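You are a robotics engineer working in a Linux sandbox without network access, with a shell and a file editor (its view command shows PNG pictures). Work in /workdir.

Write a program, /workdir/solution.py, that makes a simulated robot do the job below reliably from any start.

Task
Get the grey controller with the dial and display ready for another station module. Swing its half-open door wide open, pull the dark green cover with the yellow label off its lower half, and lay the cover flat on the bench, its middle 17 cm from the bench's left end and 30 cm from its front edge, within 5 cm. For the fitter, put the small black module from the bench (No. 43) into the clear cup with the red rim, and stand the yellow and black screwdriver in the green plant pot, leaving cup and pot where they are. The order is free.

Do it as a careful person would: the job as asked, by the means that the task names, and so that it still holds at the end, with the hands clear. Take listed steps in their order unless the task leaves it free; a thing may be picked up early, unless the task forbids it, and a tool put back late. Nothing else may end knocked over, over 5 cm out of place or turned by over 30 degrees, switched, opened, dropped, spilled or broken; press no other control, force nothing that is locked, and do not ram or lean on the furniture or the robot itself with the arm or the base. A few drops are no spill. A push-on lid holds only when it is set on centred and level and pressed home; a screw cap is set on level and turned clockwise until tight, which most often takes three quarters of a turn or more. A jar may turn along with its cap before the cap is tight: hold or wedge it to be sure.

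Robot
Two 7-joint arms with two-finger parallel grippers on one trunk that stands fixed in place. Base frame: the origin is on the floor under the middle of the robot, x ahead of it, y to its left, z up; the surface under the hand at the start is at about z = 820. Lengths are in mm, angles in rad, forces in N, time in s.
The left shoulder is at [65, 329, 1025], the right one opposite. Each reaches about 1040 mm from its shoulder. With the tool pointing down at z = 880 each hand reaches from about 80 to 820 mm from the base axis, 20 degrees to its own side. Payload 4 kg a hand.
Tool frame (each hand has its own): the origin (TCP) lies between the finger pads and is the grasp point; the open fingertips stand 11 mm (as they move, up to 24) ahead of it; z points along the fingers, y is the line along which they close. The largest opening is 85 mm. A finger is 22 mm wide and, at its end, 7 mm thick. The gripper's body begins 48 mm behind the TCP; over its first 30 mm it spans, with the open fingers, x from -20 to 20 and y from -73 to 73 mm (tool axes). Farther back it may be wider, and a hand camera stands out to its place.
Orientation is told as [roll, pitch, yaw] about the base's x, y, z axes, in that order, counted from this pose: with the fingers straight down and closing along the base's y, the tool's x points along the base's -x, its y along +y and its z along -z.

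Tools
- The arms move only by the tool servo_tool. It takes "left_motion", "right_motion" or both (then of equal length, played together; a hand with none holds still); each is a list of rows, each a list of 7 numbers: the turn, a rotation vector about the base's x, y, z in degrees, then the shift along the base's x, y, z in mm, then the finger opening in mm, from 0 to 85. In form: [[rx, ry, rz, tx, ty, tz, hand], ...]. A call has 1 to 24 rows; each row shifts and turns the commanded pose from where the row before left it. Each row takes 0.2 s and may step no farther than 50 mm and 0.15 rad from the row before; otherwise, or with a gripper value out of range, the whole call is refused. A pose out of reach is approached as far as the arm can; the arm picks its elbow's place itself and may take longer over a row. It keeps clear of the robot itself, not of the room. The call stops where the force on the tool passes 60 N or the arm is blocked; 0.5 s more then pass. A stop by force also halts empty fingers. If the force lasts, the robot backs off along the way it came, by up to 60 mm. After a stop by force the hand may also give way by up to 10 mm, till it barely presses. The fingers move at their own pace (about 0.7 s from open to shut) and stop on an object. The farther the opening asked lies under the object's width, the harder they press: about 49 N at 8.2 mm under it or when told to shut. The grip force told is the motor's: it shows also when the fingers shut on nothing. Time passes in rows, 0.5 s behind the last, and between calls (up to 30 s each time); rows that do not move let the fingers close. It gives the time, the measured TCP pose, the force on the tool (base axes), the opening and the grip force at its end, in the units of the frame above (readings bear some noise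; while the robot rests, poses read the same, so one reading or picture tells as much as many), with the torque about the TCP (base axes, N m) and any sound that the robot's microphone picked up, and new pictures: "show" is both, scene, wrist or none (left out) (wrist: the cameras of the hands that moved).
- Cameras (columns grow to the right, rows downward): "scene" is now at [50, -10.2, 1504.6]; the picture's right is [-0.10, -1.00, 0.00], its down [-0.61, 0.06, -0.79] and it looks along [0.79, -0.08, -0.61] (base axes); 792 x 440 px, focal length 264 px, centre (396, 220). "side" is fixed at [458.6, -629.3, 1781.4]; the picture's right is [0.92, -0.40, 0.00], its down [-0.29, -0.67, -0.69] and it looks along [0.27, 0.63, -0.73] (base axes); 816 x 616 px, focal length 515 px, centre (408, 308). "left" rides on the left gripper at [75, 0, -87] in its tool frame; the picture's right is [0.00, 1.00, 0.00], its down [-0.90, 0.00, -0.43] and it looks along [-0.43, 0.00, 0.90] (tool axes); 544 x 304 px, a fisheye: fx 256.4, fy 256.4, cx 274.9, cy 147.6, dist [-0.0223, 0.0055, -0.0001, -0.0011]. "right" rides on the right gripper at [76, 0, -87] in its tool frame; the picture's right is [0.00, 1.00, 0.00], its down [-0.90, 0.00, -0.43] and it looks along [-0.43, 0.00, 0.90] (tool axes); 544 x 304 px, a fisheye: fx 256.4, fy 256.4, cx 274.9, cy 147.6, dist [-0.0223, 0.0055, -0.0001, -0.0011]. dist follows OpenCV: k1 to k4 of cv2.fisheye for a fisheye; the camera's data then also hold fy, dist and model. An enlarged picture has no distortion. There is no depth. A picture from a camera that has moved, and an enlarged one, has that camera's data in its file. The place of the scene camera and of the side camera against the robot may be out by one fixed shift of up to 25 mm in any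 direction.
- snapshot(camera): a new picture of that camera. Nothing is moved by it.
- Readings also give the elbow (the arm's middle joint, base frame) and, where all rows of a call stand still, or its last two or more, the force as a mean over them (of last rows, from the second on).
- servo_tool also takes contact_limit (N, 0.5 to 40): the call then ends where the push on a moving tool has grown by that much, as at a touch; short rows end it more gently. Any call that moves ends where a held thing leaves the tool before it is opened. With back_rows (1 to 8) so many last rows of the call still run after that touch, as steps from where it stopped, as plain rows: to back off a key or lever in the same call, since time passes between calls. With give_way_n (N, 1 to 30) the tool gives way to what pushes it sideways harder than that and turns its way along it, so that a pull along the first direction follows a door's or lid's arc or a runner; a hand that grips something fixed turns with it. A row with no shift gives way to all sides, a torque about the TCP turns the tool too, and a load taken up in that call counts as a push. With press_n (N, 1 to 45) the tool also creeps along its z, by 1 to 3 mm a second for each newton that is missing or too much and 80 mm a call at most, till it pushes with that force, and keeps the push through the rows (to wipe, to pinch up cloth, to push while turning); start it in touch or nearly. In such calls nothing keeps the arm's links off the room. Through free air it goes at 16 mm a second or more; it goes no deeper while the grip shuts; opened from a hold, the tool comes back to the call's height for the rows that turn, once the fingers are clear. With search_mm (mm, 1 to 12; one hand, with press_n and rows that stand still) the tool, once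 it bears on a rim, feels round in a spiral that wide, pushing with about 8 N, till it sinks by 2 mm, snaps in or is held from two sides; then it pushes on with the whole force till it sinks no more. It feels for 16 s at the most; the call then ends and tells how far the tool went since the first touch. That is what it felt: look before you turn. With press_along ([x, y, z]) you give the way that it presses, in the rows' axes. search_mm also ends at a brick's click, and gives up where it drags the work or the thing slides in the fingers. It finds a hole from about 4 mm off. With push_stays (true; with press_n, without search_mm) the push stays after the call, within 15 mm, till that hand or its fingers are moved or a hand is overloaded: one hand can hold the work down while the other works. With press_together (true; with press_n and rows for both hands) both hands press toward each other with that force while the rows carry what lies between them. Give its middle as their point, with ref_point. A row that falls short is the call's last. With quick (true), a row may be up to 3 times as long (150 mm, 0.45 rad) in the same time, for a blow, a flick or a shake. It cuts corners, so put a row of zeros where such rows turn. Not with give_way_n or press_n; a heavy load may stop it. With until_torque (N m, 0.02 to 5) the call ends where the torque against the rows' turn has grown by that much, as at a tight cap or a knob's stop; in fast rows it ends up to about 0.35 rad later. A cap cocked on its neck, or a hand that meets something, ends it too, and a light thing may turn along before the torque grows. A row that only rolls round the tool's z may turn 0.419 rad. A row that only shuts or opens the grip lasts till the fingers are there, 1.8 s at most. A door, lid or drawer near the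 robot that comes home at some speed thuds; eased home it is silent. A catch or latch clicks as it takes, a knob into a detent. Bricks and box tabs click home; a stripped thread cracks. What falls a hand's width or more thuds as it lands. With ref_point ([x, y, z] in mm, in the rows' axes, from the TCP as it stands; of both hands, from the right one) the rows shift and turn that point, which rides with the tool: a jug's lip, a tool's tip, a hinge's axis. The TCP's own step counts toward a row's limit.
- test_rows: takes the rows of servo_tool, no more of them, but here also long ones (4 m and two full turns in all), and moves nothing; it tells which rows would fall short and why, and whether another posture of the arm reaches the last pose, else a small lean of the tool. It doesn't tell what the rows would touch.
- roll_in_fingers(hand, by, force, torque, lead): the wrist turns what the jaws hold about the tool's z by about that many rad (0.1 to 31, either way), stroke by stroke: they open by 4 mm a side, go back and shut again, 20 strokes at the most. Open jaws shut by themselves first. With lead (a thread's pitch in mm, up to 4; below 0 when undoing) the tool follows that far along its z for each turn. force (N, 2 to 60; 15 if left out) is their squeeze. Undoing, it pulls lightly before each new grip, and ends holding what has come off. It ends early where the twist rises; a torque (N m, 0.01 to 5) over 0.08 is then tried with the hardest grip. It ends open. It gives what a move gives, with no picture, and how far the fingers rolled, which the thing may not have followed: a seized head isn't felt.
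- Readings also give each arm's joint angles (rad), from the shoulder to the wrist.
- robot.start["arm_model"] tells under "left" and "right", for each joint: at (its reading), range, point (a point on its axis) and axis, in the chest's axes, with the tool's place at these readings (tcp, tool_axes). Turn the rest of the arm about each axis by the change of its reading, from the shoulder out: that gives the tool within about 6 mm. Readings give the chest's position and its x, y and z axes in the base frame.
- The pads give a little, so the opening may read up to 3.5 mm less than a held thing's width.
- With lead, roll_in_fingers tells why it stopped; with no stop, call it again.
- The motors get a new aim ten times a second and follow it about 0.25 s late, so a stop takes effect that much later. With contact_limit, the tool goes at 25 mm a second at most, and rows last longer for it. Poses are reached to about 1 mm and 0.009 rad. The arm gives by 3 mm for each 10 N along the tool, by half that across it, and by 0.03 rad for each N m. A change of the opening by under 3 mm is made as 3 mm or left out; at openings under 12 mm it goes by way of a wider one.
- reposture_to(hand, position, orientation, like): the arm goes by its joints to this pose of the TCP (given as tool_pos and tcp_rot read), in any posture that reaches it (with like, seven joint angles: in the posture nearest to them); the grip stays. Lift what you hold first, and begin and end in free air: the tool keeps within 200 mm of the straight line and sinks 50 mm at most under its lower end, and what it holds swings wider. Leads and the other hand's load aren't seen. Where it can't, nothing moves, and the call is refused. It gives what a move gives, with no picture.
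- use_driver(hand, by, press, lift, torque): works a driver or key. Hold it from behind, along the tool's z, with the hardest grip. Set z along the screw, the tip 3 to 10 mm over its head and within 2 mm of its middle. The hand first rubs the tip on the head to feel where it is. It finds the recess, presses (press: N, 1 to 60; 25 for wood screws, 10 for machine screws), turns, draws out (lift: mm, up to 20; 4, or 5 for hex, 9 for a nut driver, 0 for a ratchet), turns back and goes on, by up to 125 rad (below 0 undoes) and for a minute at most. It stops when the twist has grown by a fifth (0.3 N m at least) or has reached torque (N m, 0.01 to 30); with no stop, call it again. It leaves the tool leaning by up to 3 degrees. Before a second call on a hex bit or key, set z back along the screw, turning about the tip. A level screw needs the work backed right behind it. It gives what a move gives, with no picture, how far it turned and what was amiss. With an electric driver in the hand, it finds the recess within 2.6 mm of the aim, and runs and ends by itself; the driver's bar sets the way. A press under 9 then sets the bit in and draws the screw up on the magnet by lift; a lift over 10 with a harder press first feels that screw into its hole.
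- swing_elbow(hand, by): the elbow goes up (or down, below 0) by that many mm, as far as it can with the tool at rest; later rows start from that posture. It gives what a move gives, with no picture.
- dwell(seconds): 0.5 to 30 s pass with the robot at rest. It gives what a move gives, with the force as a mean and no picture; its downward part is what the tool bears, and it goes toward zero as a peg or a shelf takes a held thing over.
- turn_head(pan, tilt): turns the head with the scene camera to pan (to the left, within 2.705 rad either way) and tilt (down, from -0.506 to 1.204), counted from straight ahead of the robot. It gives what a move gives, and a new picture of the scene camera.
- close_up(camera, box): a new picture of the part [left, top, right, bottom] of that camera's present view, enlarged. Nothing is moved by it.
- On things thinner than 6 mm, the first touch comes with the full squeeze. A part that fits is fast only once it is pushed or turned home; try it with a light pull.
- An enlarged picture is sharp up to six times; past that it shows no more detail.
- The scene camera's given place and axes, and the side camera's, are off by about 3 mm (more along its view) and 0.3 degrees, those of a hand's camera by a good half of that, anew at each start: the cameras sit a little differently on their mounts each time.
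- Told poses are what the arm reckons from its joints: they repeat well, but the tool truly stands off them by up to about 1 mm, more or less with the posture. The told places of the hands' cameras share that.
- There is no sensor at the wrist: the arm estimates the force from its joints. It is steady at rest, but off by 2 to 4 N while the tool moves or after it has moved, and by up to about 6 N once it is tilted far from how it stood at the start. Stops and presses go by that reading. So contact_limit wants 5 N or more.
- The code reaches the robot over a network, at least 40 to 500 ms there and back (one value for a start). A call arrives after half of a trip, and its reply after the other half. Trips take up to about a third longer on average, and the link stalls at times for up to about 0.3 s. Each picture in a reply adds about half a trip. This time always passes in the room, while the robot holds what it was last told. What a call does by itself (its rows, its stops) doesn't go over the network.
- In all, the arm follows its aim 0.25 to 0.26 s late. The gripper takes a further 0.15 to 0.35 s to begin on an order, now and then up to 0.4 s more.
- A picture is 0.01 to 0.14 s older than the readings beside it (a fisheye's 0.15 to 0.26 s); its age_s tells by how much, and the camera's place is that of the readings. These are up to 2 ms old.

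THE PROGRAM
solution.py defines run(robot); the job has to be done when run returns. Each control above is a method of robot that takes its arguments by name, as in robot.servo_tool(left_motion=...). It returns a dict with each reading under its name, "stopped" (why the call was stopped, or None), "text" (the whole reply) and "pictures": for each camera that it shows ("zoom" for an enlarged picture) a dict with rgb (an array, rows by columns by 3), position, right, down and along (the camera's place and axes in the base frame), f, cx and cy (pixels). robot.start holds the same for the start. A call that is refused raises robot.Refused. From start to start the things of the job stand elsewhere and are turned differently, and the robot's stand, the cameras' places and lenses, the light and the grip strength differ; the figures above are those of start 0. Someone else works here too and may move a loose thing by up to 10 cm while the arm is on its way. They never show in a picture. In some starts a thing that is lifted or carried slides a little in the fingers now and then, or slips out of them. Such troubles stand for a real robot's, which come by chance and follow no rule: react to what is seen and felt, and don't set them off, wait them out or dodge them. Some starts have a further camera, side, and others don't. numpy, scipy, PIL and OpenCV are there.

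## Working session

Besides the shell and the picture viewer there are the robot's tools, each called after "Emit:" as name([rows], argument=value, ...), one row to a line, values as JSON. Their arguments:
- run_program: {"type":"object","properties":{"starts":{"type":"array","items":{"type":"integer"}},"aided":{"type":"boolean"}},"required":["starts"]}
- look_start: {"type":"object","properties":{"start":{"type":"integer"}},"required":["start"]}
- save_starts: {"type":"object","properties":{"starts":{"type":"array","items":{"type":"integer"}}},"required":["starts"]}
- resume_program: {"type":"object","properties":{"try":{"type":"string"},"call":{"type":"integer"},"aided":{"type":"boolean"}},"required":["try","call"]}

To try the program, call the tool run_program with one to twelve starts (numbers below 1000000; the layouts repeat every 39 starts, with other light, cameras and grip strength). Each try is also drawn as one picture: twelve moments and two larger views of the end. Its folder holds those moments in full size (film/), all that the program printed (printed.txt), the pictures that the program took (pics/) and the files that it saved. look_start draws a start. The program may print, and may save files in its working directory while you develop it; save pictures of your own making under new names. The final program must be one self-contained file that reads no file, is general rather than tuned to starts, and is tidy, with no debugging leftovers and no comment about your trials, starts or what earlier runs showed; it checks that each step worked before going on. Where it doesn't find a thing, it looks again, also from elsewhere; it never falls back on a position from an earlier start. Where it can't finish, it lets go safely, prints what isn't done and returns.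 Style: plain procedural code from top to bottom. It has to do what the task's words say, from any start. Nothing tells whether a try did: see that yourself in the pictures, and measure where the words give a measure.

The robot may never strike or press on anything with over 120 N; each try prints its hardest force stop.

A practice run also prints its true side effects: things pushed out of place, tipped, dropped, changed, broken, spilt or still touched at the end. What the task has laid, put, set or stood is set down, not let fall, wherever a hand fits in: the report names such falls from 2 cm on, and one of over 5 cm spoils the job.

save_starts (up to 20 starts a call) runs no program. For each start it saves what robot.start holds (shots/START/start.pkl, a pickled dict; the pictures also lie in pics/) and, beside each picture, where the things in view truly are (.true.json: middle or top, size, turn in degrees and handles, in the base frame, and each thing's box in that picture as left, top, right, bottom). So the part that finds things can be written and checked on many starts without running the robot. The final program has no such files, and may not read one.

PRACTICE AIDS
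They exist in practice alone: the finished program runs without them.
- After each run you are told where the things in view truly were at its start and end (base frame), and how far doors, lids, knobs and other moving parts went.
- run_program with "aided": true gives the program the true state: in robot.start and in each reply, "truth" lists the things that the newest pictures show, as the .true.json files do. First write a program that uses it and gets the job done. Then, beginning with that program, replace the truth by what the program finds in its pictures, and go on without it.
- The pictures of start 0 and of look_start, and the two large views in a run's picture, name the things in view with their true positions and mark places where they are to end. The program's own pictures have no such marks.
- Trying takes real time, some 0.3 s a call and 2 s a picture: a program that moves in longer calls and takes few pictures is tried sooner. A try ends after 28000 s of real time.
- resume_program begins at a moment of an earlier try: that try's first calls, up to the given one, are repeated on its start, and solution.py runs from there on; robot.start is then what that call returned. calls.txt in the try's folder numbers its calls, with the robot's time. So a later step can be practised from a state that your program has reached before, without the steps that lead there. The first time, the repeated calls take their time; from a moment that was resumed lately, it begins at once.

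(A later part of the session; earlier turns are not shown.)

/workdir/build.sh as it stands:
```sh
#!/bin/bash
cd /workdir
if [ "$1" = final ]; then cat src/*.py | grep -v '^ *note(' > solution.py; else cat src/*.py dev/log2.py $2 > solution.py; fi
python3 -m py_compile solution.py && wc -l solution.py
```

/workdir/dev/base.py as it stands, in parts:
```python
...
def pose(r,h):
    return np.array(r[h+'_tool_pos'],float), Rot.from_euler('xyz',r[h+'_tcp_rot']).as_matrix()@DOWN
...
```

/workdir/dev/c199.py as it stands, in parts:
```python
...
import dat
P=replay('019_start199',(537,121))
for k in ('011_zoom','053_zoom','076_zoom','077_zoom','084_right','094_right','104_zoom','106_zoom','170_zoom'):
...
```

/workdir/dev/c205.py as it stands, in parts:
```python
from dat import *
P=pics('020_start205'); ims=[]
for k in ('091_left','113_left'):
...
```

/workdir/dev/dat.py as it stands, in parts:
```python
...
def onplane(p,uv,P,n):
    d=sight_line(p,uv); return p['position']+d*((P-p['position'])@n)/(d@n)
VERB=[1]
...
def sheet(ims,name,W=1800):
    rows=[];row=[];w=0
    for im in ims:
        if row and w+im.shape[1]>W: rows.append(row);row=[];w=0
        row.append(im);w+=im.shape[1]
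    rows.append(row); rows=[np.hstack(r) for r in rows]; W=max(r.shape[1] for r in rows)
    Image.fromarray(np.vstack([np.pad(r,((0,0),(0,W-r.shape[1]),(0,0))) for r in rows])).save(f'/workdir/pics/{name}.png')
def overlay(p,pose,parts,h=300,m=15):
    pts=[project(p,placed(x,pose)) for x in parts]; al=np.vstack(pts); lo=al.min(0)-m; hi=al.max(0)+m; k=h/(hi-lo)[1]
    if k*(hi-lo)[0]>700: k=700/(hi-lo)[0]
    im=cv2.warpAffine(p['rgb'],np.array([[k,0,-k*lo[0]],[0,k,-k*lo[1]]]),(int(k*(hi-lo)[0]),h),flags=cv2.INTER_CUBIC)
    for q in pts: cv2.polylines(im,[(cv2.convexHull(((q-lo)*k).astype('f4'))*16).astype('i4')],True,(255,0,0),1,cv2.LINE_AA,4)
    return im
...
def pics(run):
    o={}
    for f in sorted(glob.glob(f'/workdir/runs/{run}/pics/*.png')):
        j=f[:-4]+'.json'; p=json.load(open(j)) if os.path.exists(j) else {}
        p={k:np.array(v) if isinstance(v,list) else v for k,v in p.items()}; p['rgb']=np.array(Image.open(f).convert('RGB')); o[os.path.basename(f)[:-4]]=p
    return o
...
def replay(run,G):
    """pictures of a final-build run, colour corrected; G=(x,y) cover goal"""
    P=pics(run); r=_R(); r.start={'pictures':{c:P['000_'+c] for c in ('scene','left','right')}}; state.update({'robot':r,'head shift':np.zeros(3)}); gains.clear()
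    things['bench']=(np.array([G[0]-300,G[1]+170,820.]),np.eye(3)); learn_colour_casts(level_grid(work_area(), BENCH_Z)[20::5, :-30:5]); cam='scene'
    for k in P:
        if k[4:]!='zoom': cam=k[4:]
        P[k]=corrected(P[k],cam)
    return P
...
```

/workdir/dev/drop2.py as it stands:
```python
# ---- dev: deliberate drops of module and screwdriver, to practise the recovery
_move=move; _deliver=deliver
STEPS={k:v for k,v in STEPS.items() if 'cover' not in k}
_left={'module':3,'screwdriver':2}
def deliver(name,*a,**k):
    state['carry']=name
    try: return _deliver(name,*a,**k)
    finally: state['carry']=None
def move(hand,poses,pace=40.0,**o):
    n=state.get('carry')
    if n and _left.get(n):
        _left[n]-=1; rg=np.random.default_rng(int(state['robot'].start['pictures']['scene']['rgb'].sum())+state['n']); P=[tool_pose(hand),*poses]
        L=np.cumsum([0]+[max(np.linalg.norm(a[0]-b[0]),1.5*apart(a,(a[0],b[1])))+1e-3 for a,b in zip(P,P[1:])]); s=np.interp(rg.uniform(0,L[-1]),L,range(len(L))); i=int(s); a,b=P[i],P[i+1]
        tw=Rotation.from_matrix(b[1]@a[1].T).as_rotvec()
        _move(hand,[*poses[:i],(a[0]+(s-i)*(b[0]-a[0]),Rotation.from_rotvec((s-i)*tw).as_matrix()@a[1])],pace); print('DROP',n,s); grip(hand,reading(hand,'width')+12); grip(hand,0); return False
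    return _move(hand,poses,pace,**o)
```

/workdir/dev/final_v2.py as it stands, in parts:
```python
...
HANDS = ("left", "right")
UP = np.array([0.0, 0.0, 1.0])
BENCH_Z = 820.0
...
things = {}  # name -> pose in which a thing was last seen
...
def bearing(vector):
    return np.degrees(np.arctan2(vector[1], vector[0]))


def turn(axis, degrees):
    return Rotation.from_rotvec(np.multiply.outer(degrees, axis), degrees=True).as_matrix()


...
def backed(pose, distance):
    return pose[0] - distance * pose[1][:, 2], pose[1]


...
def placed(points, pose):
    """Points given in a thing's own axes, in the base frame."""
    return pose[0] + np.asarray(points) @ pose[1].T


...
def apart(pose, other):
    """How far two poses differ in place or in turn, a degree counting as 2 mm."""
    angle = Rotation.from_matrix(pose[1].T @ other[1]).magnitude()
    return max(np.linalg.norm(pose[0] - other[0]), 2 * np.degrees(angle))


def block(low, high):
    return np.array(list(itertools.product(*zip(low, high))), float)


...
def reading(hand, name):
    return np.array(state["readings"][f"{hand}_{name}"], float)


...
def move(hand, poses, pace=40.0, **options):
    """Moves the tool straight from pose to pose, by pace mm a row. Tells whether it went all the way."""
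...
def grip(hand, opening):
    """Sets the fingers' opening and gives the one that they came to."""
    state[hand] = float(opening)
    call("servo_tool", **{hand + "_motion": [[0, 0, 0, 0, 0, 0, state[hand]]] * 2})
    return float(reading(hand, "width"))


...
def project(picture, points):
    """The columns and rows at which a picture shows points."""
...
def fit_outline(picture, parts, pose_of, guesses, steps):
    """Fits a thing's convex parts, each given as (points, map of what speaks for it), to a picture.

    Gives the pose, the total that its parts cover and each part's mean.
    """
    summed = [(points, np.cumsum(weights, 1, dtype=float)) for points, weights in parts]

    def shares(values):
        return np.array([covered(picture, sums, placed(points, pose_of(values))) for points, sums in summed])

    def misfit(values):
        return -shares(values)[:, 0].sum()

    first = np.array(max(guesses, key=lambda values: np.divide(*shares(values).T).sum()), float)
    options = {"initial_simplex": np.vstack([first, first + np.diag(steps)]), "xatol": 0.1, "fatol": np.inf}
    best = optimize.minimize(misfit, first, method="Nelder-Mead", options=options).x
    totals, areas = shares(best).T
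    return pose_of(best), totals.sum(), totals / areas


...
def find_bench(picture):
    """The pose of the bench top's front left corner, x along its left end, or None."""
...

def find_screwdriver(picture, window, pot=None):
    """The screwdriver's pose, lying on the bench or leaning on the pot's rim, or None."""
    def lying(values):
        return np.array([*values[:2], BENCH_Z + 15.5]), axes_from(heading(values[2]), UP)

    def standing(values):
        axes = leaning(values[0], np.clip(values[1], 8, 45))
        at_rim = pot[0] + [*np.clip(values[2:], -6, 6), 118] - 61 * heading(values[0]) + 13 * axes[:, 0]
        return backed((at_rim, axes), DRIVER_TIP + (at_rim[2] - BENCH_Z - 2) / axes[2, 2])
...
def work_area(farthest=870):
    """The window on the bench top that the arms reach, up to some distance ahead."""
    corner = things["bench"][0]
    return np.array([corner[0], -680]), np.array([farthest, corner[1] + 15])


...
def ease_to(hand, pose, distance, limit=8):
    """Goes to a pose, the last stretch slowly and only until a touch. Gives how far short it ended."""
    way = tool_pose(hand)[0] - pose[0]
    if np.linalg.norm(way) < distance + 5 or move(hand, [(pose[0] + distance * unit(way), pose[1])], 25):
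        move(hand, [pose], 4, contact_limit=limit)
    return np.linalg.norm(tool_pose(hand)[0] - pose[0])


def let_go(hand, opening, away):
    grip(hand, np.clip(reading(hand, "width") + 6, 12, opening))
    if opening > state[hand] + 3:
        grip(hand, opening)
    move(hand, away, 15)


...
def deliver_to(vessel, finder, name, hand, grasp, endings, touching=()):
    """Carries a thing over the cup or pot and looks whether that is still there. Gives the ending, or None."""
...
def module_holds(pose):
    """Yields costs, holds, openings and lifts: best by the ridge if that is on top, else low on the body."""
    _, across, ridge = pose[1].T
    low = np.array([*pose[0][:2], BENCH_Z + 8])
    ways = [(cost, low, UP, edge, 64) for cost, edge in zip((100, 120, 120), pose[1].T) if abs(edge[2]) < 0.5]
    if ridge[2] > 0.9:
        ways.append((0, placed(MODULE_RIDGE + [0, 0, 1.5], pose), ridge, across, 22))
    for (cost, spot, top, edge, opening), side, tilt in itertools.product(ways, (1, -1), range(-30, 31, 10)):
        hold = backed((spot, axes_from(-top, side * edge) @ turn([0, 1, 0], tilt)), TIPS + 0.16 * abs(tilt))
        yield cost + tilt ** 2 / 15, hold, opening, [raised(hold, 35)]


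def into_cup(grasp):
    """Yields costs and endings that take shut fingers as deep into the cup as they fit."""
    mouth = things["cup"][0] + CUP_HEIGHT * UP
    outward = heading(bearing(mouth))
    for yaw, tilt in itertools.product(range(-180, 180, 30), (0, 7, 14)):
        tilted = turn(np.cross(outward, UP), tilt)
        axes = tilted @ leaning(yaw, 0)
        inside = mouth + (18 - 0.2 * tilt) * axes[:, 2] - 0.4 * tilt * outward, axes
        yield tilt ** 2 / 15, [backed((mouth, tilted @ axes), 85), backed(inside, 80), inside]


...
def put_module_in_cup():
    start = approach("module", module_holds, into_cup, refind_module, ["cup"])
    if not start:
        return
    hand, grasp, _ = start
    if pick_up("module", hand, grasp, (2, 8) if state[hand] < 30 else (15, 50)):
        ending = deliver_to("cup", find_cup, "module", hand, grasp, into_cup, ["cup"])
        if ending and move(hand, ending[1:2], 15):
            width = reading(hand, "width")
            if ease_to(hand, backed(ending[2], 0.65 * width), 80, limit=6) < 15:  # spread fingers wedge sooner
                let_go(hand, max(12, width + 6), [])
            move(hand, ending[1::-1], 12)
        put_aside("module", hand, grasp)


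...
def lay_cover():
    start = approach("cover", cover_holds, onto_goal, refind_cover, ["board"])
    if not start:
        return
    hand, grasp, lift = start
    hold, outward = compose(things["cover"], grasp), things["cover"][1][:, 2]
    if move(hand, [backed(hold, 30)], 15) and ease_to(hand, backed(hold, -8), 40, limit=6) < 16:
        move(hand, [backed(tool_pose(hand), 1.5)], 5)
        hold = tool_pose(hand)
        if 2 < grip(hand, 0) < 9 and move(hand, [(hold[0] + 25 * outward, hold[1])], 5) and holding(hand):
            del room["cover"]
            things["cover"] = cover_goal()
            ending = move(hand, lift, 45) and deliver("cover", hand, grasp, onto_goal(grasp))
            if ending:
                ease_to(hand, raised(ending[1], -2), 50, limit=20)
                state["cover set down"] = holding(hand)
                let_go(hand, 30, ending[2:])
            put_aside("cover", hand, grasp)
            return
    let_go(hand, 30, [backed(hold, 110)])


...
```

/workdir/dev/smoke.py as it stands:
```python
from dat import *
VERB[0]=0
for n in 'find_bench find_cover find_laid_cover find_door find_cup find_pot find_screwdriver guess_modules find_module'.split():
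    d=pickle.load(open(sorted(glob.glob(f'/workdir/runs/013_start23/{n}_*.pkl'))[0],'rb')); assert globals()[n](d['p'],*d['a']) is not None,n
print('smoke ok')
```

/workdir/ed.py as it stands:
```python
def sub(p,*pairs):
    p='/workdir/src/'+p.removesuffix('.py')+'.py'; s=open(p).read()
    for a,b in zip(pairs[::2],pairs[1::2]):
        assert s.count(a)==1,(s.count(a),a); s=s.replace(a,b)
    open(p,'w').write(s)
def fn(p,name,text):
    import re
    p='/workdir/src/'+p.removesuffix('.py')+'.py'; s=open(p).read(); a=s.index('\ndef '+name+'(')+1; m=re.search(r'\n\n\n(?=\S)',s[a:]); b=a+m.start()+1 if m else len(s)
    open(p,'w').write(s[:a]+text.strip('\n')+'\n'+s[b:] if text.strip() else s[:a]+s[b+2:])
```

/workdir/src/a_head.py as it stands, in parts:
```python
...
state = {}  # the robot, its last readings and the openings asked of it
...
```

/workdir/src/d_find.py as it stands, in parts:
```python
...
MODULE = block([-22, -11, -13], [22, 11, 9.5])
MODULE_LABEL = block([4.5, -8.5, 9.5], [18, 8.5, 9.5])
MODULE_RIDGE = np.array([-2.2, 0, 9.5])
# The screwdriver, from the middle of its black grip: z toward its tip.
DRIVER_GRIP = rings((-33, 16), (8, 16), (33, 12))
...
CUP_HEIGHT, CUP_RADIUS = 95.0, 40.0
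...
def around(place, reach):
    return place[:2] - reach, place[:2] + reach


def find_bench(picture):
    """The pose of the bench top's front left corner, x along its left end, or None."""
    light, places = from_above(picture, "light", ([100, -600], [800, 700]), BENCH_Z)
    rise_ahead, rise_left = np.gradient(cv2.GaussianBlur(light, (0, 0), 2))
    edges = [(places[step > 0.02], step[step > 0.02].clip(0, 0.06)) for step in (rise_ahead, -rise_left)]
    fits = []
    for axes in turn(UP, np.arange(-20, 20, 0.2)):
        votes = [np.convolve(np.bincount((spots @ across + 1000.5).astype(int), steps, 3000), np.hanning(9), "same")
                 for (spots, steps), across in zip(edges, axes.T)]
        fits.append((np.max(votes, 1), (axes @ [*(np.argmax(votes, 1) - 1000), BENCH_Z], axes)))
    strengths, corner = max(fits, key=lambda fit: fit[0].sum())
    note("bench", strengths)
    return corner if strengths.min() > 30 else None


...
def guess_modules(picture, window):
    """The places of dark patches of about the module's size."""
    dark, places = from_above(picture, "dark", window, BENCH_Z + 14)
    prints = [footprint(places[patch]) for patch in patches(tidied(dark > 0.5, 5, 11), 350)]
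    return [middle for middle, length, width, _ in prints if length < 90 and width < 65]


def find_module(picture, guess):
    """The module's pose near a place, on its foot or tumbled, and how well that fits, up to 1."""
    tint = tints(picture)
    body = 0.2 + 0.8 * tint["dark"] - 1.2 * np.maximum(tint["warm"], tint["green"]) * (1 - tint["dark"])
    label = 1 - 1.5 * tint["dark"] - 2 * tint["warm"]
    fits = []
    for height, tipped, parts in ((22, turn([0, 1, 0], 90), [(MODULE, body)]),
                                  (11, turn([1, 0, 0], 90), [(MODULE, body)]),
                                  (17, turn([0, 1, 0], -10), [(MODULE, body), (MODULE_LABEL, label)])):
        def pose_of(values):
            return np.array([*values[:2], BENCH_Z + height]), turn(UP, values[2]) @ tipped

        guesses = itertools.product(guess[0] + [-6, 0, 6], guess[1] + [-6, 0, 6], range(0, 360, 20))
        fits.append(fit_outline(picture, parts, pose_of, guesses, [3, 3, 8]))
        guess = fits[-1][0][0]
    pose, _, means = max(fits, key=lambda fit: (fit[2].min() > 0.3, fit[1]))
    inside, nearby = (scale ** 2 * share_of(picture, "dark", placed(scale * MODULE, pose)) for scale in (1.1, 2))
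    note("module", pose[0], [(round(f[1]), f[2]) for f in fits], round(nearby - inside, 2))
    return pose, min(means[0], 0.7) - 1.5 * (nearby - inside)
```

View /workdir/pics/v1.png

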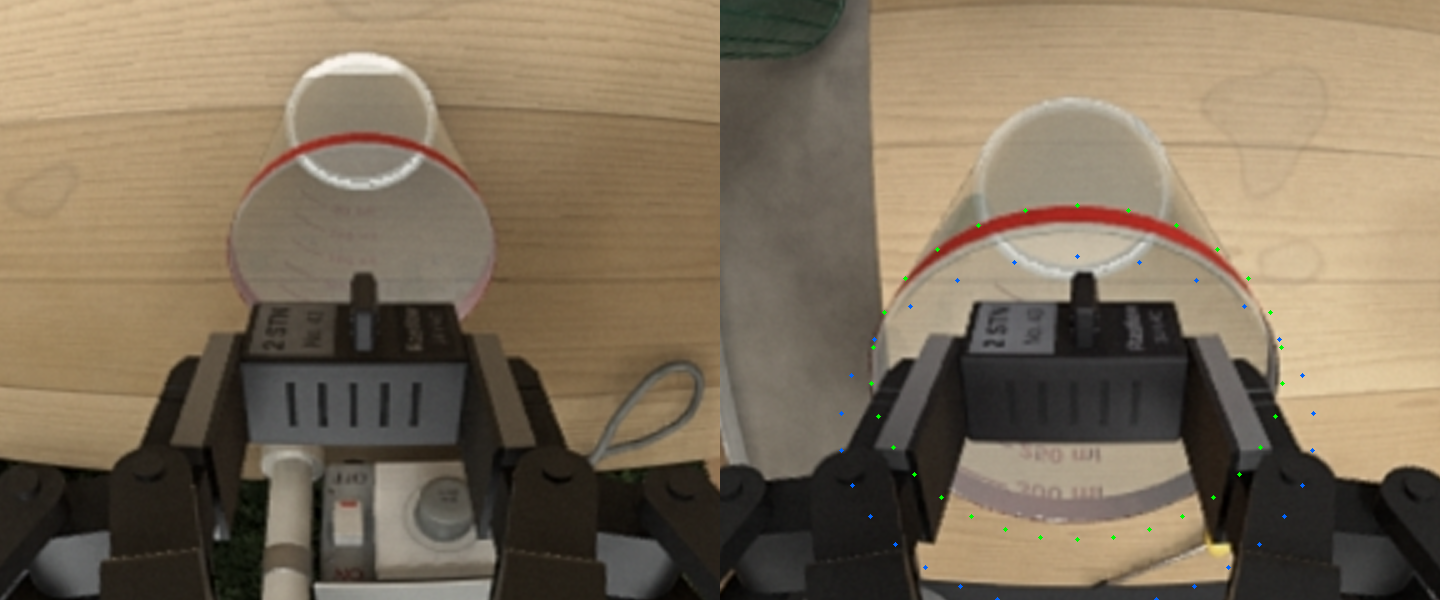

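```bash
cd /workdir && grep -n -B3 -A3 '^def covered' src/*.py | head -3; grep -n -A22 '^def find_module' src/d_find.py | tail -6; PYTHONPATH=/workdir python3 - <<'E'
from ed import *
fn('c_camera','covered','''
def covered(picture, sums, pieces):
    """The total of a map, given summed along its rows, inside the outline of one convex piece
    or of several joined ones; and that area."""
    pixels = project(picture, np.array(pieces, ndmin=3)).astype(np.float32)
    height = float(np.ptp(pixels[..., 1]))
    rows = pixels[..., 1].min() + height * np.linspace(0.005, 0.995, 100)
    sides = []
    for piece in pixels:
        corners = cv2.convexHull(piece)[:, 0]
        top = corners[:, 1].argmin()
        corners = np.vstack([corners[top:], corners[:top + 1]])
        bottom = corners[:, 1].argmax()
        for side in (corners[:bottom + 1], corners[bottom:][::-1]):
            sides.append(np.interp(rows, side[:, 1], side[:, 0], np.nan, np.nan))
    ends = np.array([np.fmax.reduce(sides), np.fmin.reduce(sides)])
    values = ndimage.map_coordinates(sums, [[rows, rows], np.clip(ends - 0.5, 0, sums.shape[1] - 1)], order=1)
    return height * np.mean(values[0] - values[1]), height * np.mean(ends[0] - ends[1])
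''')
sub('d_find','''MODULE_RIDGE = np.array([-2.2, 0, 9.5])
''','''MODULE_RIDGE = block([-4.5, -8, 9.5], [0.1, 8, 18])
MODULE_FOOT = block([3.5, -5.5, -17], [15, 5.5, -13])
''',
'''    fits = []
    for height, tipped, parts in ((22, turn([0, 1, 0], 90), [(MODULE, body)]),
                                  (11, turn([1, 0, 0], 90), [(MODULE, body)]),
                                  (17, turn([0, 1, 0], -10), [(MODULE, body), (MODULE_LABEL, label)])):
        def pose_of(values):
            return np.array([*values[:2], BENCH_Z + height]), turn(UP, values[2]) @ tipped

''','''    whole = np.array([MODULE, MODULE_RIDGE, MODULE_FOOT])
    fits = []
    for height, roll, pitch in MODULE_STANCES:
        tipped = turn([0, 1, 0], pitch) @ turn([1, 0, 0], roll)

        def pose_of(values):
            return np.array([*values[:2], BENCH_Z + height]), turn(UP, values[2]) @ tipped

        parts = [(whole, body), (MODULE_LABEL, label)] if tipped[2, 2] > 0.9 else [(whole, body)]
''',
'''# The screwdriver, from the middle''','''# The height of its middle, its roll and its pitch: on its end, on either side, on its ridge, on its foot.
MODULE_STANCES = ((22, 0, 90), (11, 90, 0), (11, -90, 0), (17, 180, -20), (17, 0, -10))
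# The screwdriver, from the middle''')
sub('f_jobs','zip((100, 120, 120), pose[1].T)','zip((100, 130, 110), pose[1].T)',
'''    mouth = things["cup"][0] + CUP_HEIGHT * UP
''','''    if abs(grasp[1][0, 1]) > 0.5:
        return  # fingers that span the module's length have no room to open in the cup
    mouth = things["cup"][0] + CUP_HEIGHT * UP
''',
'''        ending = deliver_to("cup", find_cup, "module", hand, grasp, into_cup, ["cup"])
        if ending and move(hand, ending[1:2], 15):
            width = reading(hand, "width")
''','''        width = reading(hand, "width")
        ending = width < 38 and deliver_to("cup", find_cup, "module", hand, grasp, into_cup, ["cup"])
        if ending and move(hand, ending[1:2], 15):
''',
'''                let_go(hand, max(12, width + 6), [])
''','''                grip(hand, max(12, width + 6))
                grip(hand, 0)  # open fingers could take the cup along
''',
'''    if move(hand, [backed(hold, 30)], 15) and ease_to(hand, backed(hold, -8), 40, limit=6) < 16:
''','''    if move(hand, [backed(hold, 40)], 15):
        ease_to(hand, backed(hold, -8), 50, limit=6)
''')
E
cd dev && cat > tm.py <<'E'
from dat import *
import dat, time, re
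dat.VERB[0]=0
old={}; exec(open('/workdir/dev/final_v2.py').read(),old)
G={'020_start213':(540,270),'020_start205':(490,120),'019_start199':(540,120),'020_start207':(490,120),'019_start195':(590,20),'020_start230':(590,120)}
L={'020_start213':[53,60,74,81,88,95,99,104,118,122,126,228,236,248,255,268,274],'020_start205':[53,60,75,82],'019_start199':[54,63,77,85]}
ims=[]
for run,ks in L.items():
    P=replay(run,G[run])
    for k in ks:
        p=P['%03d_zoom'%k]; h,w=p['rgb'].shape[:2]; g=onplane(p,(w/2,h/2),UP*834,UP)
        gs=guess_modules(p,around(g,60)); g=min(gs,key=lambda q:np.linalg.norm(q-g)) if gs else g
        t=time.time(); pose,q=find_module(p,g); t=time.time()-t; po,qo=old['find_module'](p,g)
        d=lambda s:f"{s[0]} up{s[1][2].round(1)} y{bearing(s[1][:,1] if abs(s[1][2,1])<.5 else s[1][:,2]):5.0f}"
        print(run[-3:],k,d(pose),f'{q:.2f} | old',d(po),f'{qo:.2f} {t:.1f}s')
        im=overlay(dict(p,rgb=p['rgb'].clip(0,255).astype('u1')),pose,[MODULE,MODULE_RIDGE,MODULE_FOOT],170,25); cv2.putText(im,str(k),(3,14),0,.5,(0,0,255),1); ims.append(im)
sheet(ims,'v1',1400)
E
OMP_NUM_THREADS=1 python3 -W ignore tm.py
```

```text
src/c_camera.py-126-    return np.array([*middle, places[0, 2]]), max(sides), min(sides), angle + 90 * (sides[1] > sides[0])
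src/c_camera.py-127-
src/c_camera.py-128-
229-        fits.append(fit_outline(picture, parts, pose_of, guesses, [3, 3, 8]))
230-        guess = fits[-1][0][0]
231-    pose, _, means = max(fits, key=lambda fit: (fit[2].min() > 0.3, fit[1]))
232-    inside, nearby = (scale ** 2 * share_of(picture, "dark", placed(scale * MODULE, pose)) for scale in (1.1, 2))
233-    note("module", pose[0], [(round(f[1]), f[2]) for f in fits], round(nearby - inside, 2))
234-    return pose, min(means[0], 0.7) - 1.5 * (nearby - inside)
213 53 [676.7 220.9 837. ] up[0.2 0.  1. ] y   99 0.70 | old [676.6 220.9 837. ] up[0.2 0.  1. ] y   99 0.70 0.2s
213 60 [660.6 225.4 837. ] up[0.2 0.  1. ] y   98 0.74 | old [660.6 225.4 837. ] up[0.2 0.  1. ] y   98 0.74 0.2s
213 74 [646.  215.2 842. ] up[-1.  0.  0.] y  123 0.69 | old [655.9 219.8 831. ] up[0. 1. 0.] y  104 0.67 0.2s
213 81 [561.7 278.4 831. ] up[ 0. -1.  0.] y   92 0.52 | old [561.4 274.1 831. ] up[0. 1. 0.] y  -90 0.60 0.2s
213 88 [723.6 178.  842. ] up[-1.  0.  0.] y   98 0.70 | old [723.6 178.  842. ] up[-1.  0.  0.] y   98 0.70 0.2s
213 95 [705.1 182.6 842. ] up[-1.  0.  0.] y  -79 0.45 | old [704.5 184.9 842. ] up[-1.  0.  0.] y  162 0.52 0.2s
213 99 [706.6 183.9 842. ] up[-1.  0.  0.] y   89 0.42 | old [707.1 185.1 842. ] up[-1.  0.  0.] y  144 0.53 0.2s
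213 104 [706.9 182.8 842. ] up[-1.  0.  0.] y   93 0.51 | old [709.7 182.8 842. ] up[-1.  0.  0.] y   97 0.55 0.2s
213 118 [705.  182.3 842. ] up[-1.  0.  0.] y  -79 0.44 | old [704.3 184.2 842. ] up[-1.  0.  0.] y  162 0.51 0.2s
213 122 [706.6 184.2 842. ] up[-1.  0.  0.] y   89 0.46 | old [707.4 185.2 842. ] up[-1.  0.  0.] y  144 0.57 0.2s
213 126 [707.1 183.7 842. ] up[-1.  0.  0.] y   93 0.51 | old [709.9 183.7 842. ] up[-1.  0.  0.] y   97 0.55 0.2s
213 228 [703.8 184.4 842. ] up[-1.  0.  0.] y  173 0.36 | old [703.5 186.4 842. ] up[-1.  0.  0.] y  176 0.46 0.2s
213 236 [705.1 183.4 842. ] up[-1.  0.  0.] y  -83 0.47 | old [706.5 184.2 842. ] up[-1.  0.  0.] y   66 0.57 0.2s
213 248 [450.9 -87.6 831. ] up[0. 1. 0.] y  140 0.67 | old [450.7 -87.5 831. ] up[0. 1. 0.] y  139 0.67 0.2s
213 255 [435.9 -83.  831. ] up[0. 1. 0.] y  139 0.65 | old [435.9 -83.  831. ] up[0. 1. 0.] y  139 0.65 0.2s
213 268 [548.6  -8.4 831. ] up[0. 1. 0.] y  118 0.64 | old [548.4  -7.9 831. ] up[0. 1. 0.] y  118 0.64 0.2s
213 274 [532.   -9.1 831. ] up[0. 1. 0.] y  118 0.64 | old [533.6 -12.2 831. ] up[0. 1. 0.] y  -62 0.64 0.2s
205 53 [591.3  72.3 837. ] up[0.2 0.  1. ] y   97 0.70 | old [591.4  72.3 837. ] up[0.2 0.  1. ] y   97 0.71 0.2s
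205 60 [615.   75.7 837. ] up[0.2 0.  1. ] y   98 0.70 | old [615.   75.7 837. ] up[0.2 0.  1. ] y   98 0.71 0.2s
205 75 [591.   40.7 831. ] up[0. 1. 0.] y  -75 0.58 | old [590.6  44.2 831. ] up[0. 1. 0.] y  109 0.62 0.2s
205 82 [615.2  44.  831. ] up[0. 1. 0.] y  -72 0.70 | old [614.1  47.2 831. ] up[0. 1. 0.] y  108 0.74 0.2s
199 54 [661.9  83.9 837. ] up[0.2 0.  1. ] y   97 0.70 | old [661.9  83.9 837. ] up[0.2 0.  1. ] y   97 0.70 0.2s
199 63 [662.5  72.4 837. ] up[0.2 0.  1. ] y   98 0.70 | old [662.4  72.5 837. ] up[0.2 0.  1. ] y   98 0.70 0.2s
199 77 [740.7 -75.3 837. ] up[ 0.3  0.  -0.9] y  102 0.69 | old [749.4 -74.1 831. ] up[0. 1. 0.] y  103 0.70 0.2s
199 85 [742.7 -84.1 837. ] up[ 0.3  0.  -0.9] y  103 0.91 | old [742.1 -82.2 831. ] up[0. 1. 0.] y  103 0.79 0.2s
```

View /workdir/pics/v1.png

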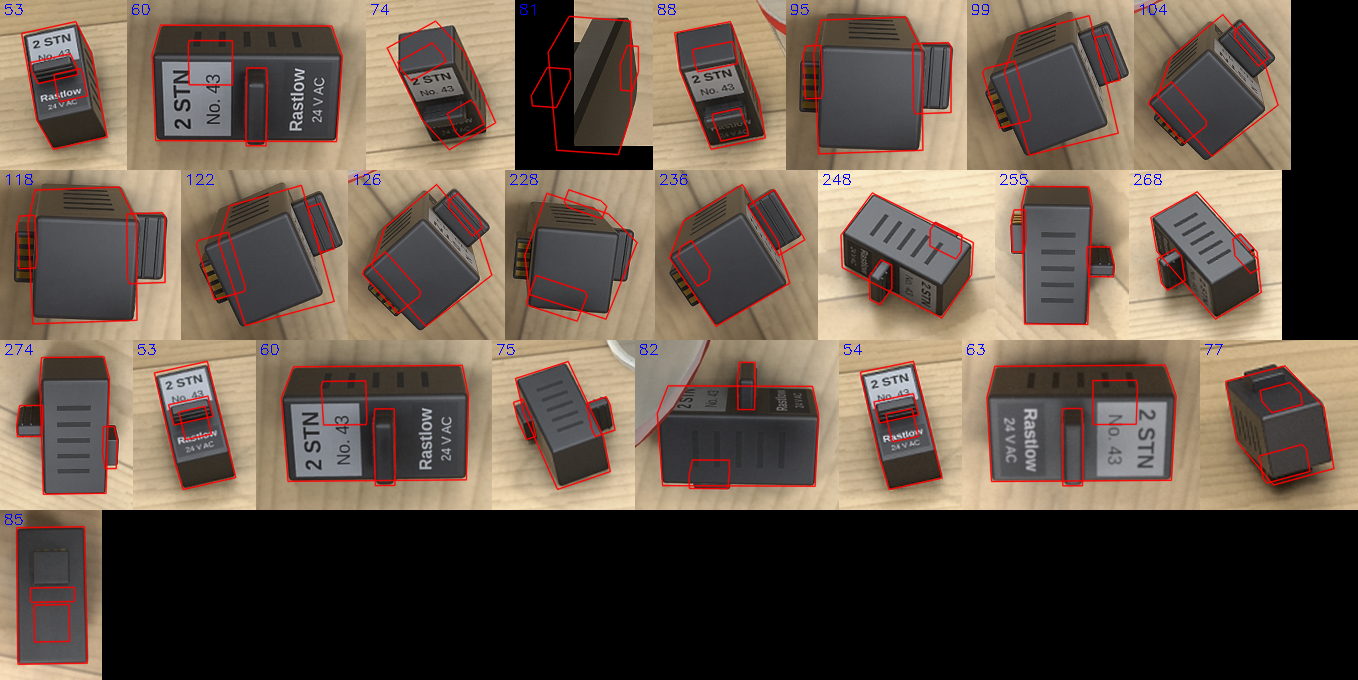

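```bash
cd /workdir && PYTHONPATH=/workdir python3 - <<'E'
from ed import *
sub('d_find','block([3.5, -5.5, -17], [15, 5.5, -13])','block([4, -7, -17], [15, 7, -13])',
'''# The height of its middle, its roll and its pitch: on its end, on either side, on its ridge, on its foot.
MODULE_STANCES = ((22, 0, 90), (11, 90, 0), (11, -90, 0), (17, 180, -20), (17, 0, -10))
''','''# The height of its middle, its roll and its pitch: on an end, on a side, on its ridge, on its foot.
MODULE_STANCES = ((22, 0, 90), (22, 0, -90), (11, 90, 0), (11, -90, 0), (17, 180, 20), (17, 180, -20), (17, 0, -10))
''')
sub('f_jobs','placed(MODULE_RIDGE + [0, 0, 1.5], pose)','placed(MODULE_RIDGE.mean(0) - [0, 0, 2.75], pose)')
sub('c_camera',"Fits a thing's convex parts, each given as (points, map of what speaks for it)","Fits a thing's parts, each given as (points, map of what speaks for it)")
E
cd dev; OMP_NUM_THREADS=1 python3 -W ignore tm.py | sed 's/|.*//' | awk 'NR>2 && NR<14 || NR>23'
cat > tm2.py <<'E'
from dat import *
import dat
dat.VERB[0]=0
old={}; exec(open('/workdir/dev/final_v2.py').read(),old)
worst=0
for d in sorted(glob.glob('/workdir/runs/019_*')+glob.glob('/workdir/runs/020_*')):
    run=os.path.basename(d); P=pics(run); ks=list(P)
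    b=find_bench(next(P[k] for k in ks if k[4:]=='scene' and int(k[:3])>0)); G=b[0][:2]+[300,-170]
    P=replay(run,G); i=next(i for i,k in enumerate(ks) if k[4:] in HANDS and int(k[:3])>45)
    g=np.array([G[0]+123,G[1]-45,834.]); o=[]
    for k in (ks[i-2],ks[i-1],ks[i+1]):
        p=P[k]; gs=guess_modules(p,around(g,70)); gg=min(gs,key=lambda q:np.linalg.norm(q-g)) if gs else g
        a,qa=find_module(p,gg); c,qc=old['find_module'](p,gg); o.append(f'{apart(a,c):.1f}/{a[1][2,2]:.0f}/{qa:.2f}/{qc:.2f}')
    sd=find_screwdriver(P[ks[i-2]],work_area()); so=old['find_screwdriver'](P[ks[i-2]],work_area())
    print(run[-3:],*o,'sd',sd and round(apart(sd,so),1))
E
OMP_NUM_THREADS=1 python3 -W ignore tm2.py
```

```text
213 74 [646.  215.2 842. ] up[-1.  0.  0.] y  123 0.69 
213 81 [569.4 273.8 837. ] up[-0.3  0.  -0.9] y   90 0.63 
213 88 [723.6 178.  842. ] up[-1.  0.  0.] y   98 0.70 
213 95 [704.7 182.3 842. ] up[1. 0. 0.] y   96 0.48 
213 99 [705.8 183.4 842. ] up[-1.  0.  0.] y   93 0.40 
213 104 [707.3 183.1 842. ] up[-1.  0.  0.] y   93 0.52 
213 118 [704.5 182.  842. ] up[1. 0. 0.] y   96 0.48 
213 122 [706.1 183.7 842. ] up[-1.  0.  0.] y   91 0.45 
213 126 [707.1 183.8 842. ] up[-1.  0.  0.] y   93 0.51 
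213 228 [704.  183.8 842. ] up[1. 0. 0.] y   96 0.43 
213 236 [705.1 183.4 842. ] up[-1.  0.  0.] y  -83 0.47 
199 77 [740.4 -75.3 837. ] up[-0.3  0.  -0.9] y  -78 0.69 
199 85 [742.6 -84.1 837. ] up[ 0.3  0.  -0.9] y  103 0.91 
195 0.1/1/0.69/0.69 0.3/1/0.66/0.66 0.6/1/0.65/0.65 sd 0.0
196 0.1/1/0.64/0.64 0.0/1/0.70/0.70 1.4/1/0.72/0.72 sd 0.0
197 0.1/1/0.62/0.62 0.1/1/0.70/0.70 3.6/1/0.69/0.70 sd 0.0
198 0.1/1/0.69/0.69 0.1/1/0.70/0.70 0.8/1/0.73/0.74 sd 0.0
199 0.1/1/0.70/0.70 0.1/1/0.70/0.71 0.2/1/0.70/0.70 sd 0.0
200 0.1/1/0.66/0.66 0.1/1/0.70/0.70 0.9/1/0.72/0.73 sd 0.0
201 0.1/1/0.66/0.66 0.0/1/0.70/0.70 0.8/1/0.61/0.62 sd 0.0
202 0.2/1/0.64/0.64 0.7/1/0.71/0.71 1.0/1/0.74/0.73 sd 0.0
203 0.2/1/0.69/0.69 0.0/1/0.70/0.69 0.9/1/0.74/0.74 sd 0.0
204 0.1/1/0.65/0.65 0.0/1/0.70/0.70 1.7/1/0.46/0.45 sd 0.0
205 0.0/1/0.65/0.65 0.1/1/0.71/0.71 1.3/1/0.71/0.71 sd 0.0
207 3.1/1/0.64/0.63 0.0/1/0.70/0.71 0.2/1/0.66/0.67 sd 0.0
209 0.1/1/0.70/0.70 0.2/1/0.70/0.70 1.6/1/0.64/0.64 sd 0.0
211 0.1/1/0.70/0.70 0.0/1/0.71/0.71 0.2/1/0.70/0.70 sd 0.0
213 0.1/1/0.70/0.70 0.1/1/0.70/0.70 0.7/1/0.74/0.74 sd 0.0
215 0.2/1/0.71/0.71 0.0/1/0.70/0.70 0.3/1/0.73/0.73 sd 0.0
218 0.1/1/0.69/0.69 0.1/1/0.69/0.69 0.1/1/0.72/0.72 sd 0.0
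221 0.1/1/0.69/0.69 0.1/1/0.70/0.70 0.8/1/0.69/0.69 sd 0.0
224 0.0/1/0.66/0.66 0.0/0/0.00/0.00 0.7/1/0.74/0.74 sd None
227 0.2/1/0.68/0.68 0.1/1/0.70/0.70 0.4/1/0.63/0.63 sd 0.0
230 0.2/1/0.63/0.64 0.1/1/0.70/0.70 0.3/1/0.73/0.72 sd 0.0
233 0.1/1/0.62/0.62 0.1/1/0.69/0.69 0.7/1/0.73/0.73 sd 0.0
```

```bash
cd /workdir
python3 - <<'E'
s=open('dev/drop2.py').read().replace("if 'cover' not in k}","if 'cover' not in k and 'screw' not in k}").replace("{'module':3,'screwdriver':2}","{'module':1}")
s+='''
_holds=module_holds; _pick=pick_up; _long=[True]
def module_holds(pose):
    L=list(_holds(pose)); W=[o for o in L if abs(o[1][1][:,1]@pose[1][:,0])>.5]
    return W if _long[0] and W and pose[1][2,2]<.9 else L
def pick_up(name,hand,*a):
    if state[hand]>30: _long[0]=False
    return _pick(name,hand,*a)
'''
open('dev/drop3.py','w').write(s)
E
./build.sh final && (cd dev; OMP_NUM_THREADS=1 python3 -W ignore smoke.py | tail -5) && ./build.sh dev dev/drop3.py
```

```text
1367 solution.py
smoke ok
1447 solution.py
```

Emit:
run_program(starts=[10,18,4,37,34], aided=true)

```text
start 10: the program ran to its end; ended at 146 s after 60 calls; force stops 0; side effects: cup was pushed out of place; picture: runs/024_start10/film.png
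truly, at the start (base frame, mm): controller door middle [725.0, 149.0, 1277.0], turned to 80.0 degrees (shut 0.0, open 165.0); terminal cover middle [874.0, -30.0, 1224.0], turned -90.0 degrees; bench top top [565.0, -480.0, 820.0], turned -90.0 degrees; station module middle [613.0, 75.0, 837.0], turned -82.0 degrees; catch cup middle [670.0, -7.0, 868.0], turned 71.0 degrees; flat screwdriver middle [246.0, 42.0, 835.0], turned 120.0 degrees; plastic plant pot middle [471.0, -222.0, 880.0], turned 35.0 degrees; door latch middle [603.0, 134.0, 1258.0], turned to 0.0 degrees (shut 90.0, open 0.0); block battery middle [616.0, -249.0, 828.0], turned -70.0 degrees; sponge middle [330.0, -600.0, 836.0]
truly, at the end (base frame, mm): controller door middle [840.0, 307.0, 1277.0], turned to 160.4 degrees (shut 0.0, open 165.0); terminal cover middle [874.0, -30.0, 1224.0], turned -90.0 degrees; bench top top [565.0, -480.0, 820.0], turned -90.0 degrees; station module middle [645.0, -3.0, 846.0], turned -3.0 degrees; catch cup middle [647.0, -13.0, 868.0], turned 5.0 degrees; flat screwdriver middle [246.0, 42.0, 835.0], turned 120.0 degrees; plastic plant pot middle [471.0, -222.0, 880.0], turned 35.0 degrees; insulating tape middle [300.0, -800.0, 829.0], turned -90.0 degrees; sponge middle [330.0, -600.0, 836.0]; cross screwdriver middle [270.0, -1050.0, 835.0], turned -90.0 degrees; barbed elbow middle [487.0, -902.0, 831.0], turned -90.0 degrees; pipe offcut middle [500.0, -760.0, 828.0], turned -60.0 degrees; barbed tee middle [487.0, -968.0, 831.0], turned -90.0 degrees
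truly, parts that move: controller door turns from 0 (shut) to 165 (open) degrees: 80 at the start, 80 to 160.4 on the way, 160.4 at the end; door latch turns from 90 (shut) to 0 (open) degrees: 0 at the start, 0 to 0 on the way, 0 at the end; drip timer door turns from 0 (shut) to 115 (open) degrees: 0 at the start, 0 to 0 on the way, 0 at the end; controller dial turns from 0 (shut) to 315 (open) degrees: 0 at the start, 0 to 0 on the way, 0 at the end; rain bypass switch slides from 0 (shut) to 13 (open) mm: -0 at the start, -0 to -0 on the way, -0 at the end; station one bleed lever turns from 0 (shut) to 90 (open) degrees: 0 at the start, 0 to 0 on the way, 0 at the end; controller start button slides from 0 (shut) to 2 (open) mm: -0 at the start, -0 to -0 on the way, -0 at the end; receiver antenna turns from 0 (shut) to 90 (open) degrees: 0 at the start, 0 to 0 on the way, 0 at the end

start 18: the program ran to its end; ended at 420 s after 210 calls; force stops 0; side effects: none; picture: runs/024_start18/film.png
truly, at the start (base frame, mm): controller door middle [775.0, 299.0, 1277.0], turned to 80.0 degrees (shut 0.0, open 165.0); terminal cover middle [924.0, 120.0, 1224.0], turned -90.0 degrees; bench top top [615.0, -330.0, 820.0], turned -90.0 degrees; station module middle [663.0, 225.0, 837.0], turned -82.0 degrees; catch cup middle [687.0, 110.0, 868.0], turned 45.0 degrees; flat screwdriver middle [352.0, 323.0, 835.0], turned -142.0 degrees; plastic plant pot middle [562.0, -378.0, 880.0], turned 85.0 degrees; door latch middle [653.0, 284.0, 1258.0], turned to 0.0 degrees (shut 90.0, open 0.0); sponge middle [380.0, -450.0, 836.0]; insulating tape middle [350.0, -650.0, 829.0], turned -90.0 degrees; catch cup middle [705.0, -460.0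, 868.0], turned -90.0 degrees; pipe offcut middle [550.0, -610.0, 828.0], turned -60.0 degrees
truly, at the end (base frame, mm): controller door middle [886.0, 456.0, 1277.0], turned to 159.0 degrees (shut 0.0, open 165.0); terminal cover middle [924.0, 120.0, 1224.0], turned -90.0 degrees; bench top top [615.0, -330.0, 820.0], turned -90.0 degrees; station module middle [838.0, 96.0, 842.0], turned -128.0 degrees; catch cup middle [686.0, 108.0, 868.0], turned 48.0 degrees; flat screwdriver middle [352.0, 323.0, 835.0], turned -142.0 degrees; plastic plant pot middle [562.0, -378.0, 880.0], turned 85.0 degrees; cross screwdriver middle [320.0, -900.0, 835.0], turned -90.0 degrees; insulating tape middle [350.0, -650.0, 829.0], turned -90.0 degrees; barbed tee middle [537.0, -818.0, 831.0], turned -90.0 degrees; barbed elbow middle [537.0, -752.0, 831.0], turned -90.0 degrees
truly, parts that move: controller door turns from 0 (shut) to 165 (open) degrees: 80 at the start, 80 to 159 on the way, 159 at the end; door latch turns from 90 (shut) to 0 (open) degrees: 0 at the start, 0 to 0 on the way, 0 at the end; station one bleed lever turns from 0 (shut) to 90 (open) degrees: 0 at the start, 0 to 0 on the way, 0 at the end; station one diaphragm stem slides from 0 (shut) to 6 (open) mm: -0 at the start, -0 to -0 on the way, -0 at the end; drip timer door turns from 0 (shut) to 115 (open) degrees: 0 at the start, 0 to 0 on the way, 0 at the end; station three bleed lever turns from 0 (shut) to 90 (open) degrees: 0 at the start, 0 to 0 on the way, 0 at the end; controller dial turns from 0 (shut) to 315 (open) degrees: 0 at the start, 0 to 0 on the way, 0 at the end; controller start button slides from 0 (shut) to 2 (open) mm: -0 at the start, -0 to -0 on the way, -0 at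 the end

start 4: the program ran to its end; ended at 198 s after 84 calls; force stops 0; side effects: none; picture: runs/024_start4/film.png
truly, at the start (base frame, mm): controller door middle [775.0, 149.0, 1277.0], turned to 80.0 degrees (shut 0.0, open 165.0); terminal cover middle [924.0, -30.0, 1224.0], turned -90.0 degrees; bench top top [615.0, -480.0, 820.0], turned -90.0 degrees; station module middle [663.0, 75.0, 837.0], turned -82.0 degrees; catch cup middle [706.0, -155.0, 868.0], turned 32.0 degrees; flat screwdriver middle [332.0, 139.0, 835.0], turned 49.0 degrees; plastic plant pot middle [612.0, -419.0, 880.0], turned -12.0 degrees; door latch middle [653.0, 134.0, 1258.0], turned to 0.0 degrees (shut 90.0, open 0.0); sponge middle [380.0, -600.0, 836.0]; block battery middle [666.0, -249.0, 828.0], turned -70.0 degrees
truly, at the end (base frame, mm): controller door middle [888.0, 307.0, 1277.0], turned to 159.9 degrees (shut 0.0, open 165.0); terminal cover middle [924.0, -30.0, 1224.0], turned -90.0 degrees; bench top top [615.0, -480.0, 820.0], turned -90.0 degrees; station module middle [772.0, -103.0, 831.0], turned 44.0 degrees; catch cup middle [714.0, -180.0, 868.0], turned 6.0 degrees; flat screwdriver middle [332.0, 139.0, 835.0], turned 49.0 degrees; plastic plant pot middle [612.0, -419.0, 880.0], turned -12.0 degrees; insulating tape middle [350.0, -800.0, 829.0], turned -90.0 degrees; sponge middle [380.0, -600.0, 836.0]; cross screwdriver middle [320.0, -1050.0, 835.0], turned -90.0 degrees
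truly, parts that move: controller door turns from 0 (shut) to 165 (open) degrees: 80 at the start, 80 to 159.9 on the way, 159.9 at the end; door latch turns from 90 (shut) to 0 (open) degrees: 0 at the start, 0 to 0 on the way, 0 at the end; drip timer door turns from 0 (shut) to 115 (open) degrees: 0 at the start, 0 to 0 on the way, 0 at the end; controller dial turns from 0 (shut) to 315 (open) degrees: 0 at the start, 0 to 0 on the way, 0 at the end; rain bypass switch slides from 0 (shut) to 13 (open) mm: -0 at the start, -0 to -0 on the way, -0 at the end; station one bleed lever turns from 0 (shut) to 90 (open) degrees: 0 at the start, 0 to 0 on the way, 0 at the end; controller start button slides from 0 (shut) to 2 (open) mm: -0 at the start, -0 to -0 on the way, -0 at the end; receiver antenna turns from 0 (shut) to 90 (open) degrees: 0 at the start, 0 to 0 on the way, 0 at the end

start 37: the program ran to its end; ended at 248 s after 94 calls; force stops 0; side effects: none; picture: runs/024_start37/film.png
truly, at the start (base frame, mm): controller door middle [775.0, 199.0, 1277.0], turned to 80.0 degrees (shut 0.0, open 165.0); terminal cover middle [924.0, 20.0, 1224.0], turned -90.0 degrees; bench top top [615.0, -430.0, 820.0], turned -90.0 degrees; station module middle [663.0, 125.0, 837.0], turned -82.0 degrees; catch cup middle [551.0, -60.0, 868.0], turned -94.0 degrees; flat screwdriver middle [321.0, -56.0, 835.0], turned -87.0 degrees; plastic plant pot middle [560.0, -437.0, 880.0], turned 11.0 degrees; door latch middle [653.0, 184.0, 1258.0], turned to 0.0 degrees (shut 90.0, open 0.0); sponge middle [380.0, -550.0, 836.0]; block battery middle [666.0, -199.0, 828.0], turned -70.0 degrees
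truly, at the end (base frame, mm): controller door middle [892.0, 358.0, 1277.0], turned to 161.5 degrees (shut 0.0, open 165.0); terminal cover middle [924.0, 20.0, 1224.0], turned -90.0 degrees; bench top top [615.0, -430.0, 820.0], turned -90.0 degrees; station module middle [550.0, -74.0, 846.0], turned -4.0 degrees; catch cup middle [553.0, -66.0, 868.0], turned -93.0 degrees; flat screwdriver middle [321.0, -56.0, 835.0], turned -87.0 degrees; plastic plant pot middle [560.0, -437.0, 880.0], turned 11.0 degrees; insulating tape middle [350.0, -750.0, 829.0], turned -90.0 degrees; cross screwdriver middle [320.0, -1000.0, 835.0], turned -90.0 degrees; sponge middle [380.0, -550.0, 836.0]; barbed elbow middle [537.0, -852.0, 831.0], turned -90.0 degrees
truly, parts that move: controller door turns from 0 (shut) to 165 (open) degrees: 80 at the start, 80 to 161.5 on the way, 161.5 at the end; door latch turns from 90 (shut) to 0 (open) degrees: 0 at the start, 0 to 0 on the way, 0 at the end; station one bleed lever turns from 0 (shut) to 90 (open) degrees: 0 at the start, 0 to 0 on the way, 0 at the end; drip timer door turns from 0 (shut) to 115 (open) degrees: 0 at the start, 0 to 0 on the way, 0 at the end; rain bypass switch slides from 0 (shut) to 13 (open) mm: -0 at the start, -0 to -0 on the way, -0 at the end; controller dial turns from 0 (shut) to 315 (open) degrees: 0 at the start, 0 to 0 on the way, 0 at the end; receiver antenna turns from 0 (shut) to 90 (open) degrees: 0 at the start, 0 to 0 on the way, 0 at the end; rain sensor test pin slides from 0 (shut) to 4 (open) mm: -0 at the start, -0 to -0 on the way, -0 at the end

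start 34: the program ran to its end; ended at 188 s after 84 calls; force stops 0; side effects: none; picture: runs/024_start34/film.png
truly, at the start (base frame, mm): controller door middle [725.0, 149.0, 1277.0], turned to 80.0 degrees (shut 0.0, open 165.0); terminal cover middle [874.0, -30.0, 1224.0], turned -90.0 degrees; bench top top [565.0, -480.0, 820.0], turned -90.0 degrees; station module middle [613.0, 75.0, 837.0], turned -82.0 degrees; catch cup middle [637.0, -147.0, 868.0], turned -112.0 degrees; flat screwdriver middle [349.0, 12.0, 835.0], turned -144.0 degrees; plastic plant pot middle [469.0, -414.0, 880.0], turned 174.0 degrees; door latch middle [603.0, 134.0, 1258.0], turned to 0.0 degrees (shut 90.0, open 0.0); block battery middle [616.0, -249.0, 828.0], turned -70.0 degrees; sponge middle [330.0, -600.0, 836.0]
truly, at the end (base frame, mm): controller door middle [839.0, 307.0, 1277.0], turned to 160.3 degrees (shut 0.0, open 165.0); terminal cover middle [874.0, -30.0, 1224.0], turned -90.0 degrees; bench top top [565.0, -480.0, 820.0], turned -90.0 degrees; station module middle [636.0, -166.0, 835.0], turned -131.0 degrees; catch cup middle [639.0, -165.0, 868.0], turned -111.0 degrees; flat screwdriver middle [349.0, 12.0, 835.0], turned -144.0 degrees; plastic plant pot middle [469.0, -414.0, 880.0], turned 174.0 degrees; insulating tape middle [300.0, -800.0, 829.0], turned -90.0 degrees; sponge middle [330.0, -600.0, 836.0]; cross screwdriver middle [270.0, -1050.0, 835.0], turned -90.0 degrees; barbed elbow middle [487.0, -902.0, 831.0], turned -90.0 degrees; pipe offcut middle [500.0, -760.0, 828.0], turned -60.0 degrees; barbed tee middle [487.0, -968.0, 831.0], turned -90.0 degrees
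truly, parts that move: controller door turns from 0 (shut) to 165 (open) degrees: 80 at the start, 80 to 160.3 on the way, 160.3 at the end; door latch turns from 90 (shut) to 0 (open) degrees: 0 at the start, 0 to 0 on the way, 0 at the end; drip timer door turns from 0 (shut) to 115 (open) degrees: 0 at the start, 0 to 0 on the way, 0 at the end; station one bleed lever turns from 0 (shut) to 90 (open) degrees: 0 at the start, 0 to 0 on the way, 0 at the end; controller dial turns from 0 (shut) to 315 (open) degrees: 0 at the start, 0 to 0 on the way, 0 at the end; rain bypass switch slides from 0 (shut) to 13 (open) mm: -0 at the start, -0 to -0 on the way, -0 at the end; receiver antenna turns from 0 (shut) to 90 (open) degrees: 0 at the start, 0 to 0 on the way, 0 at the end; controller start button slides from 0 (shut) to 2 (open) mm: -0 at the start, -0 to -0 on the way, -0 at the end
```

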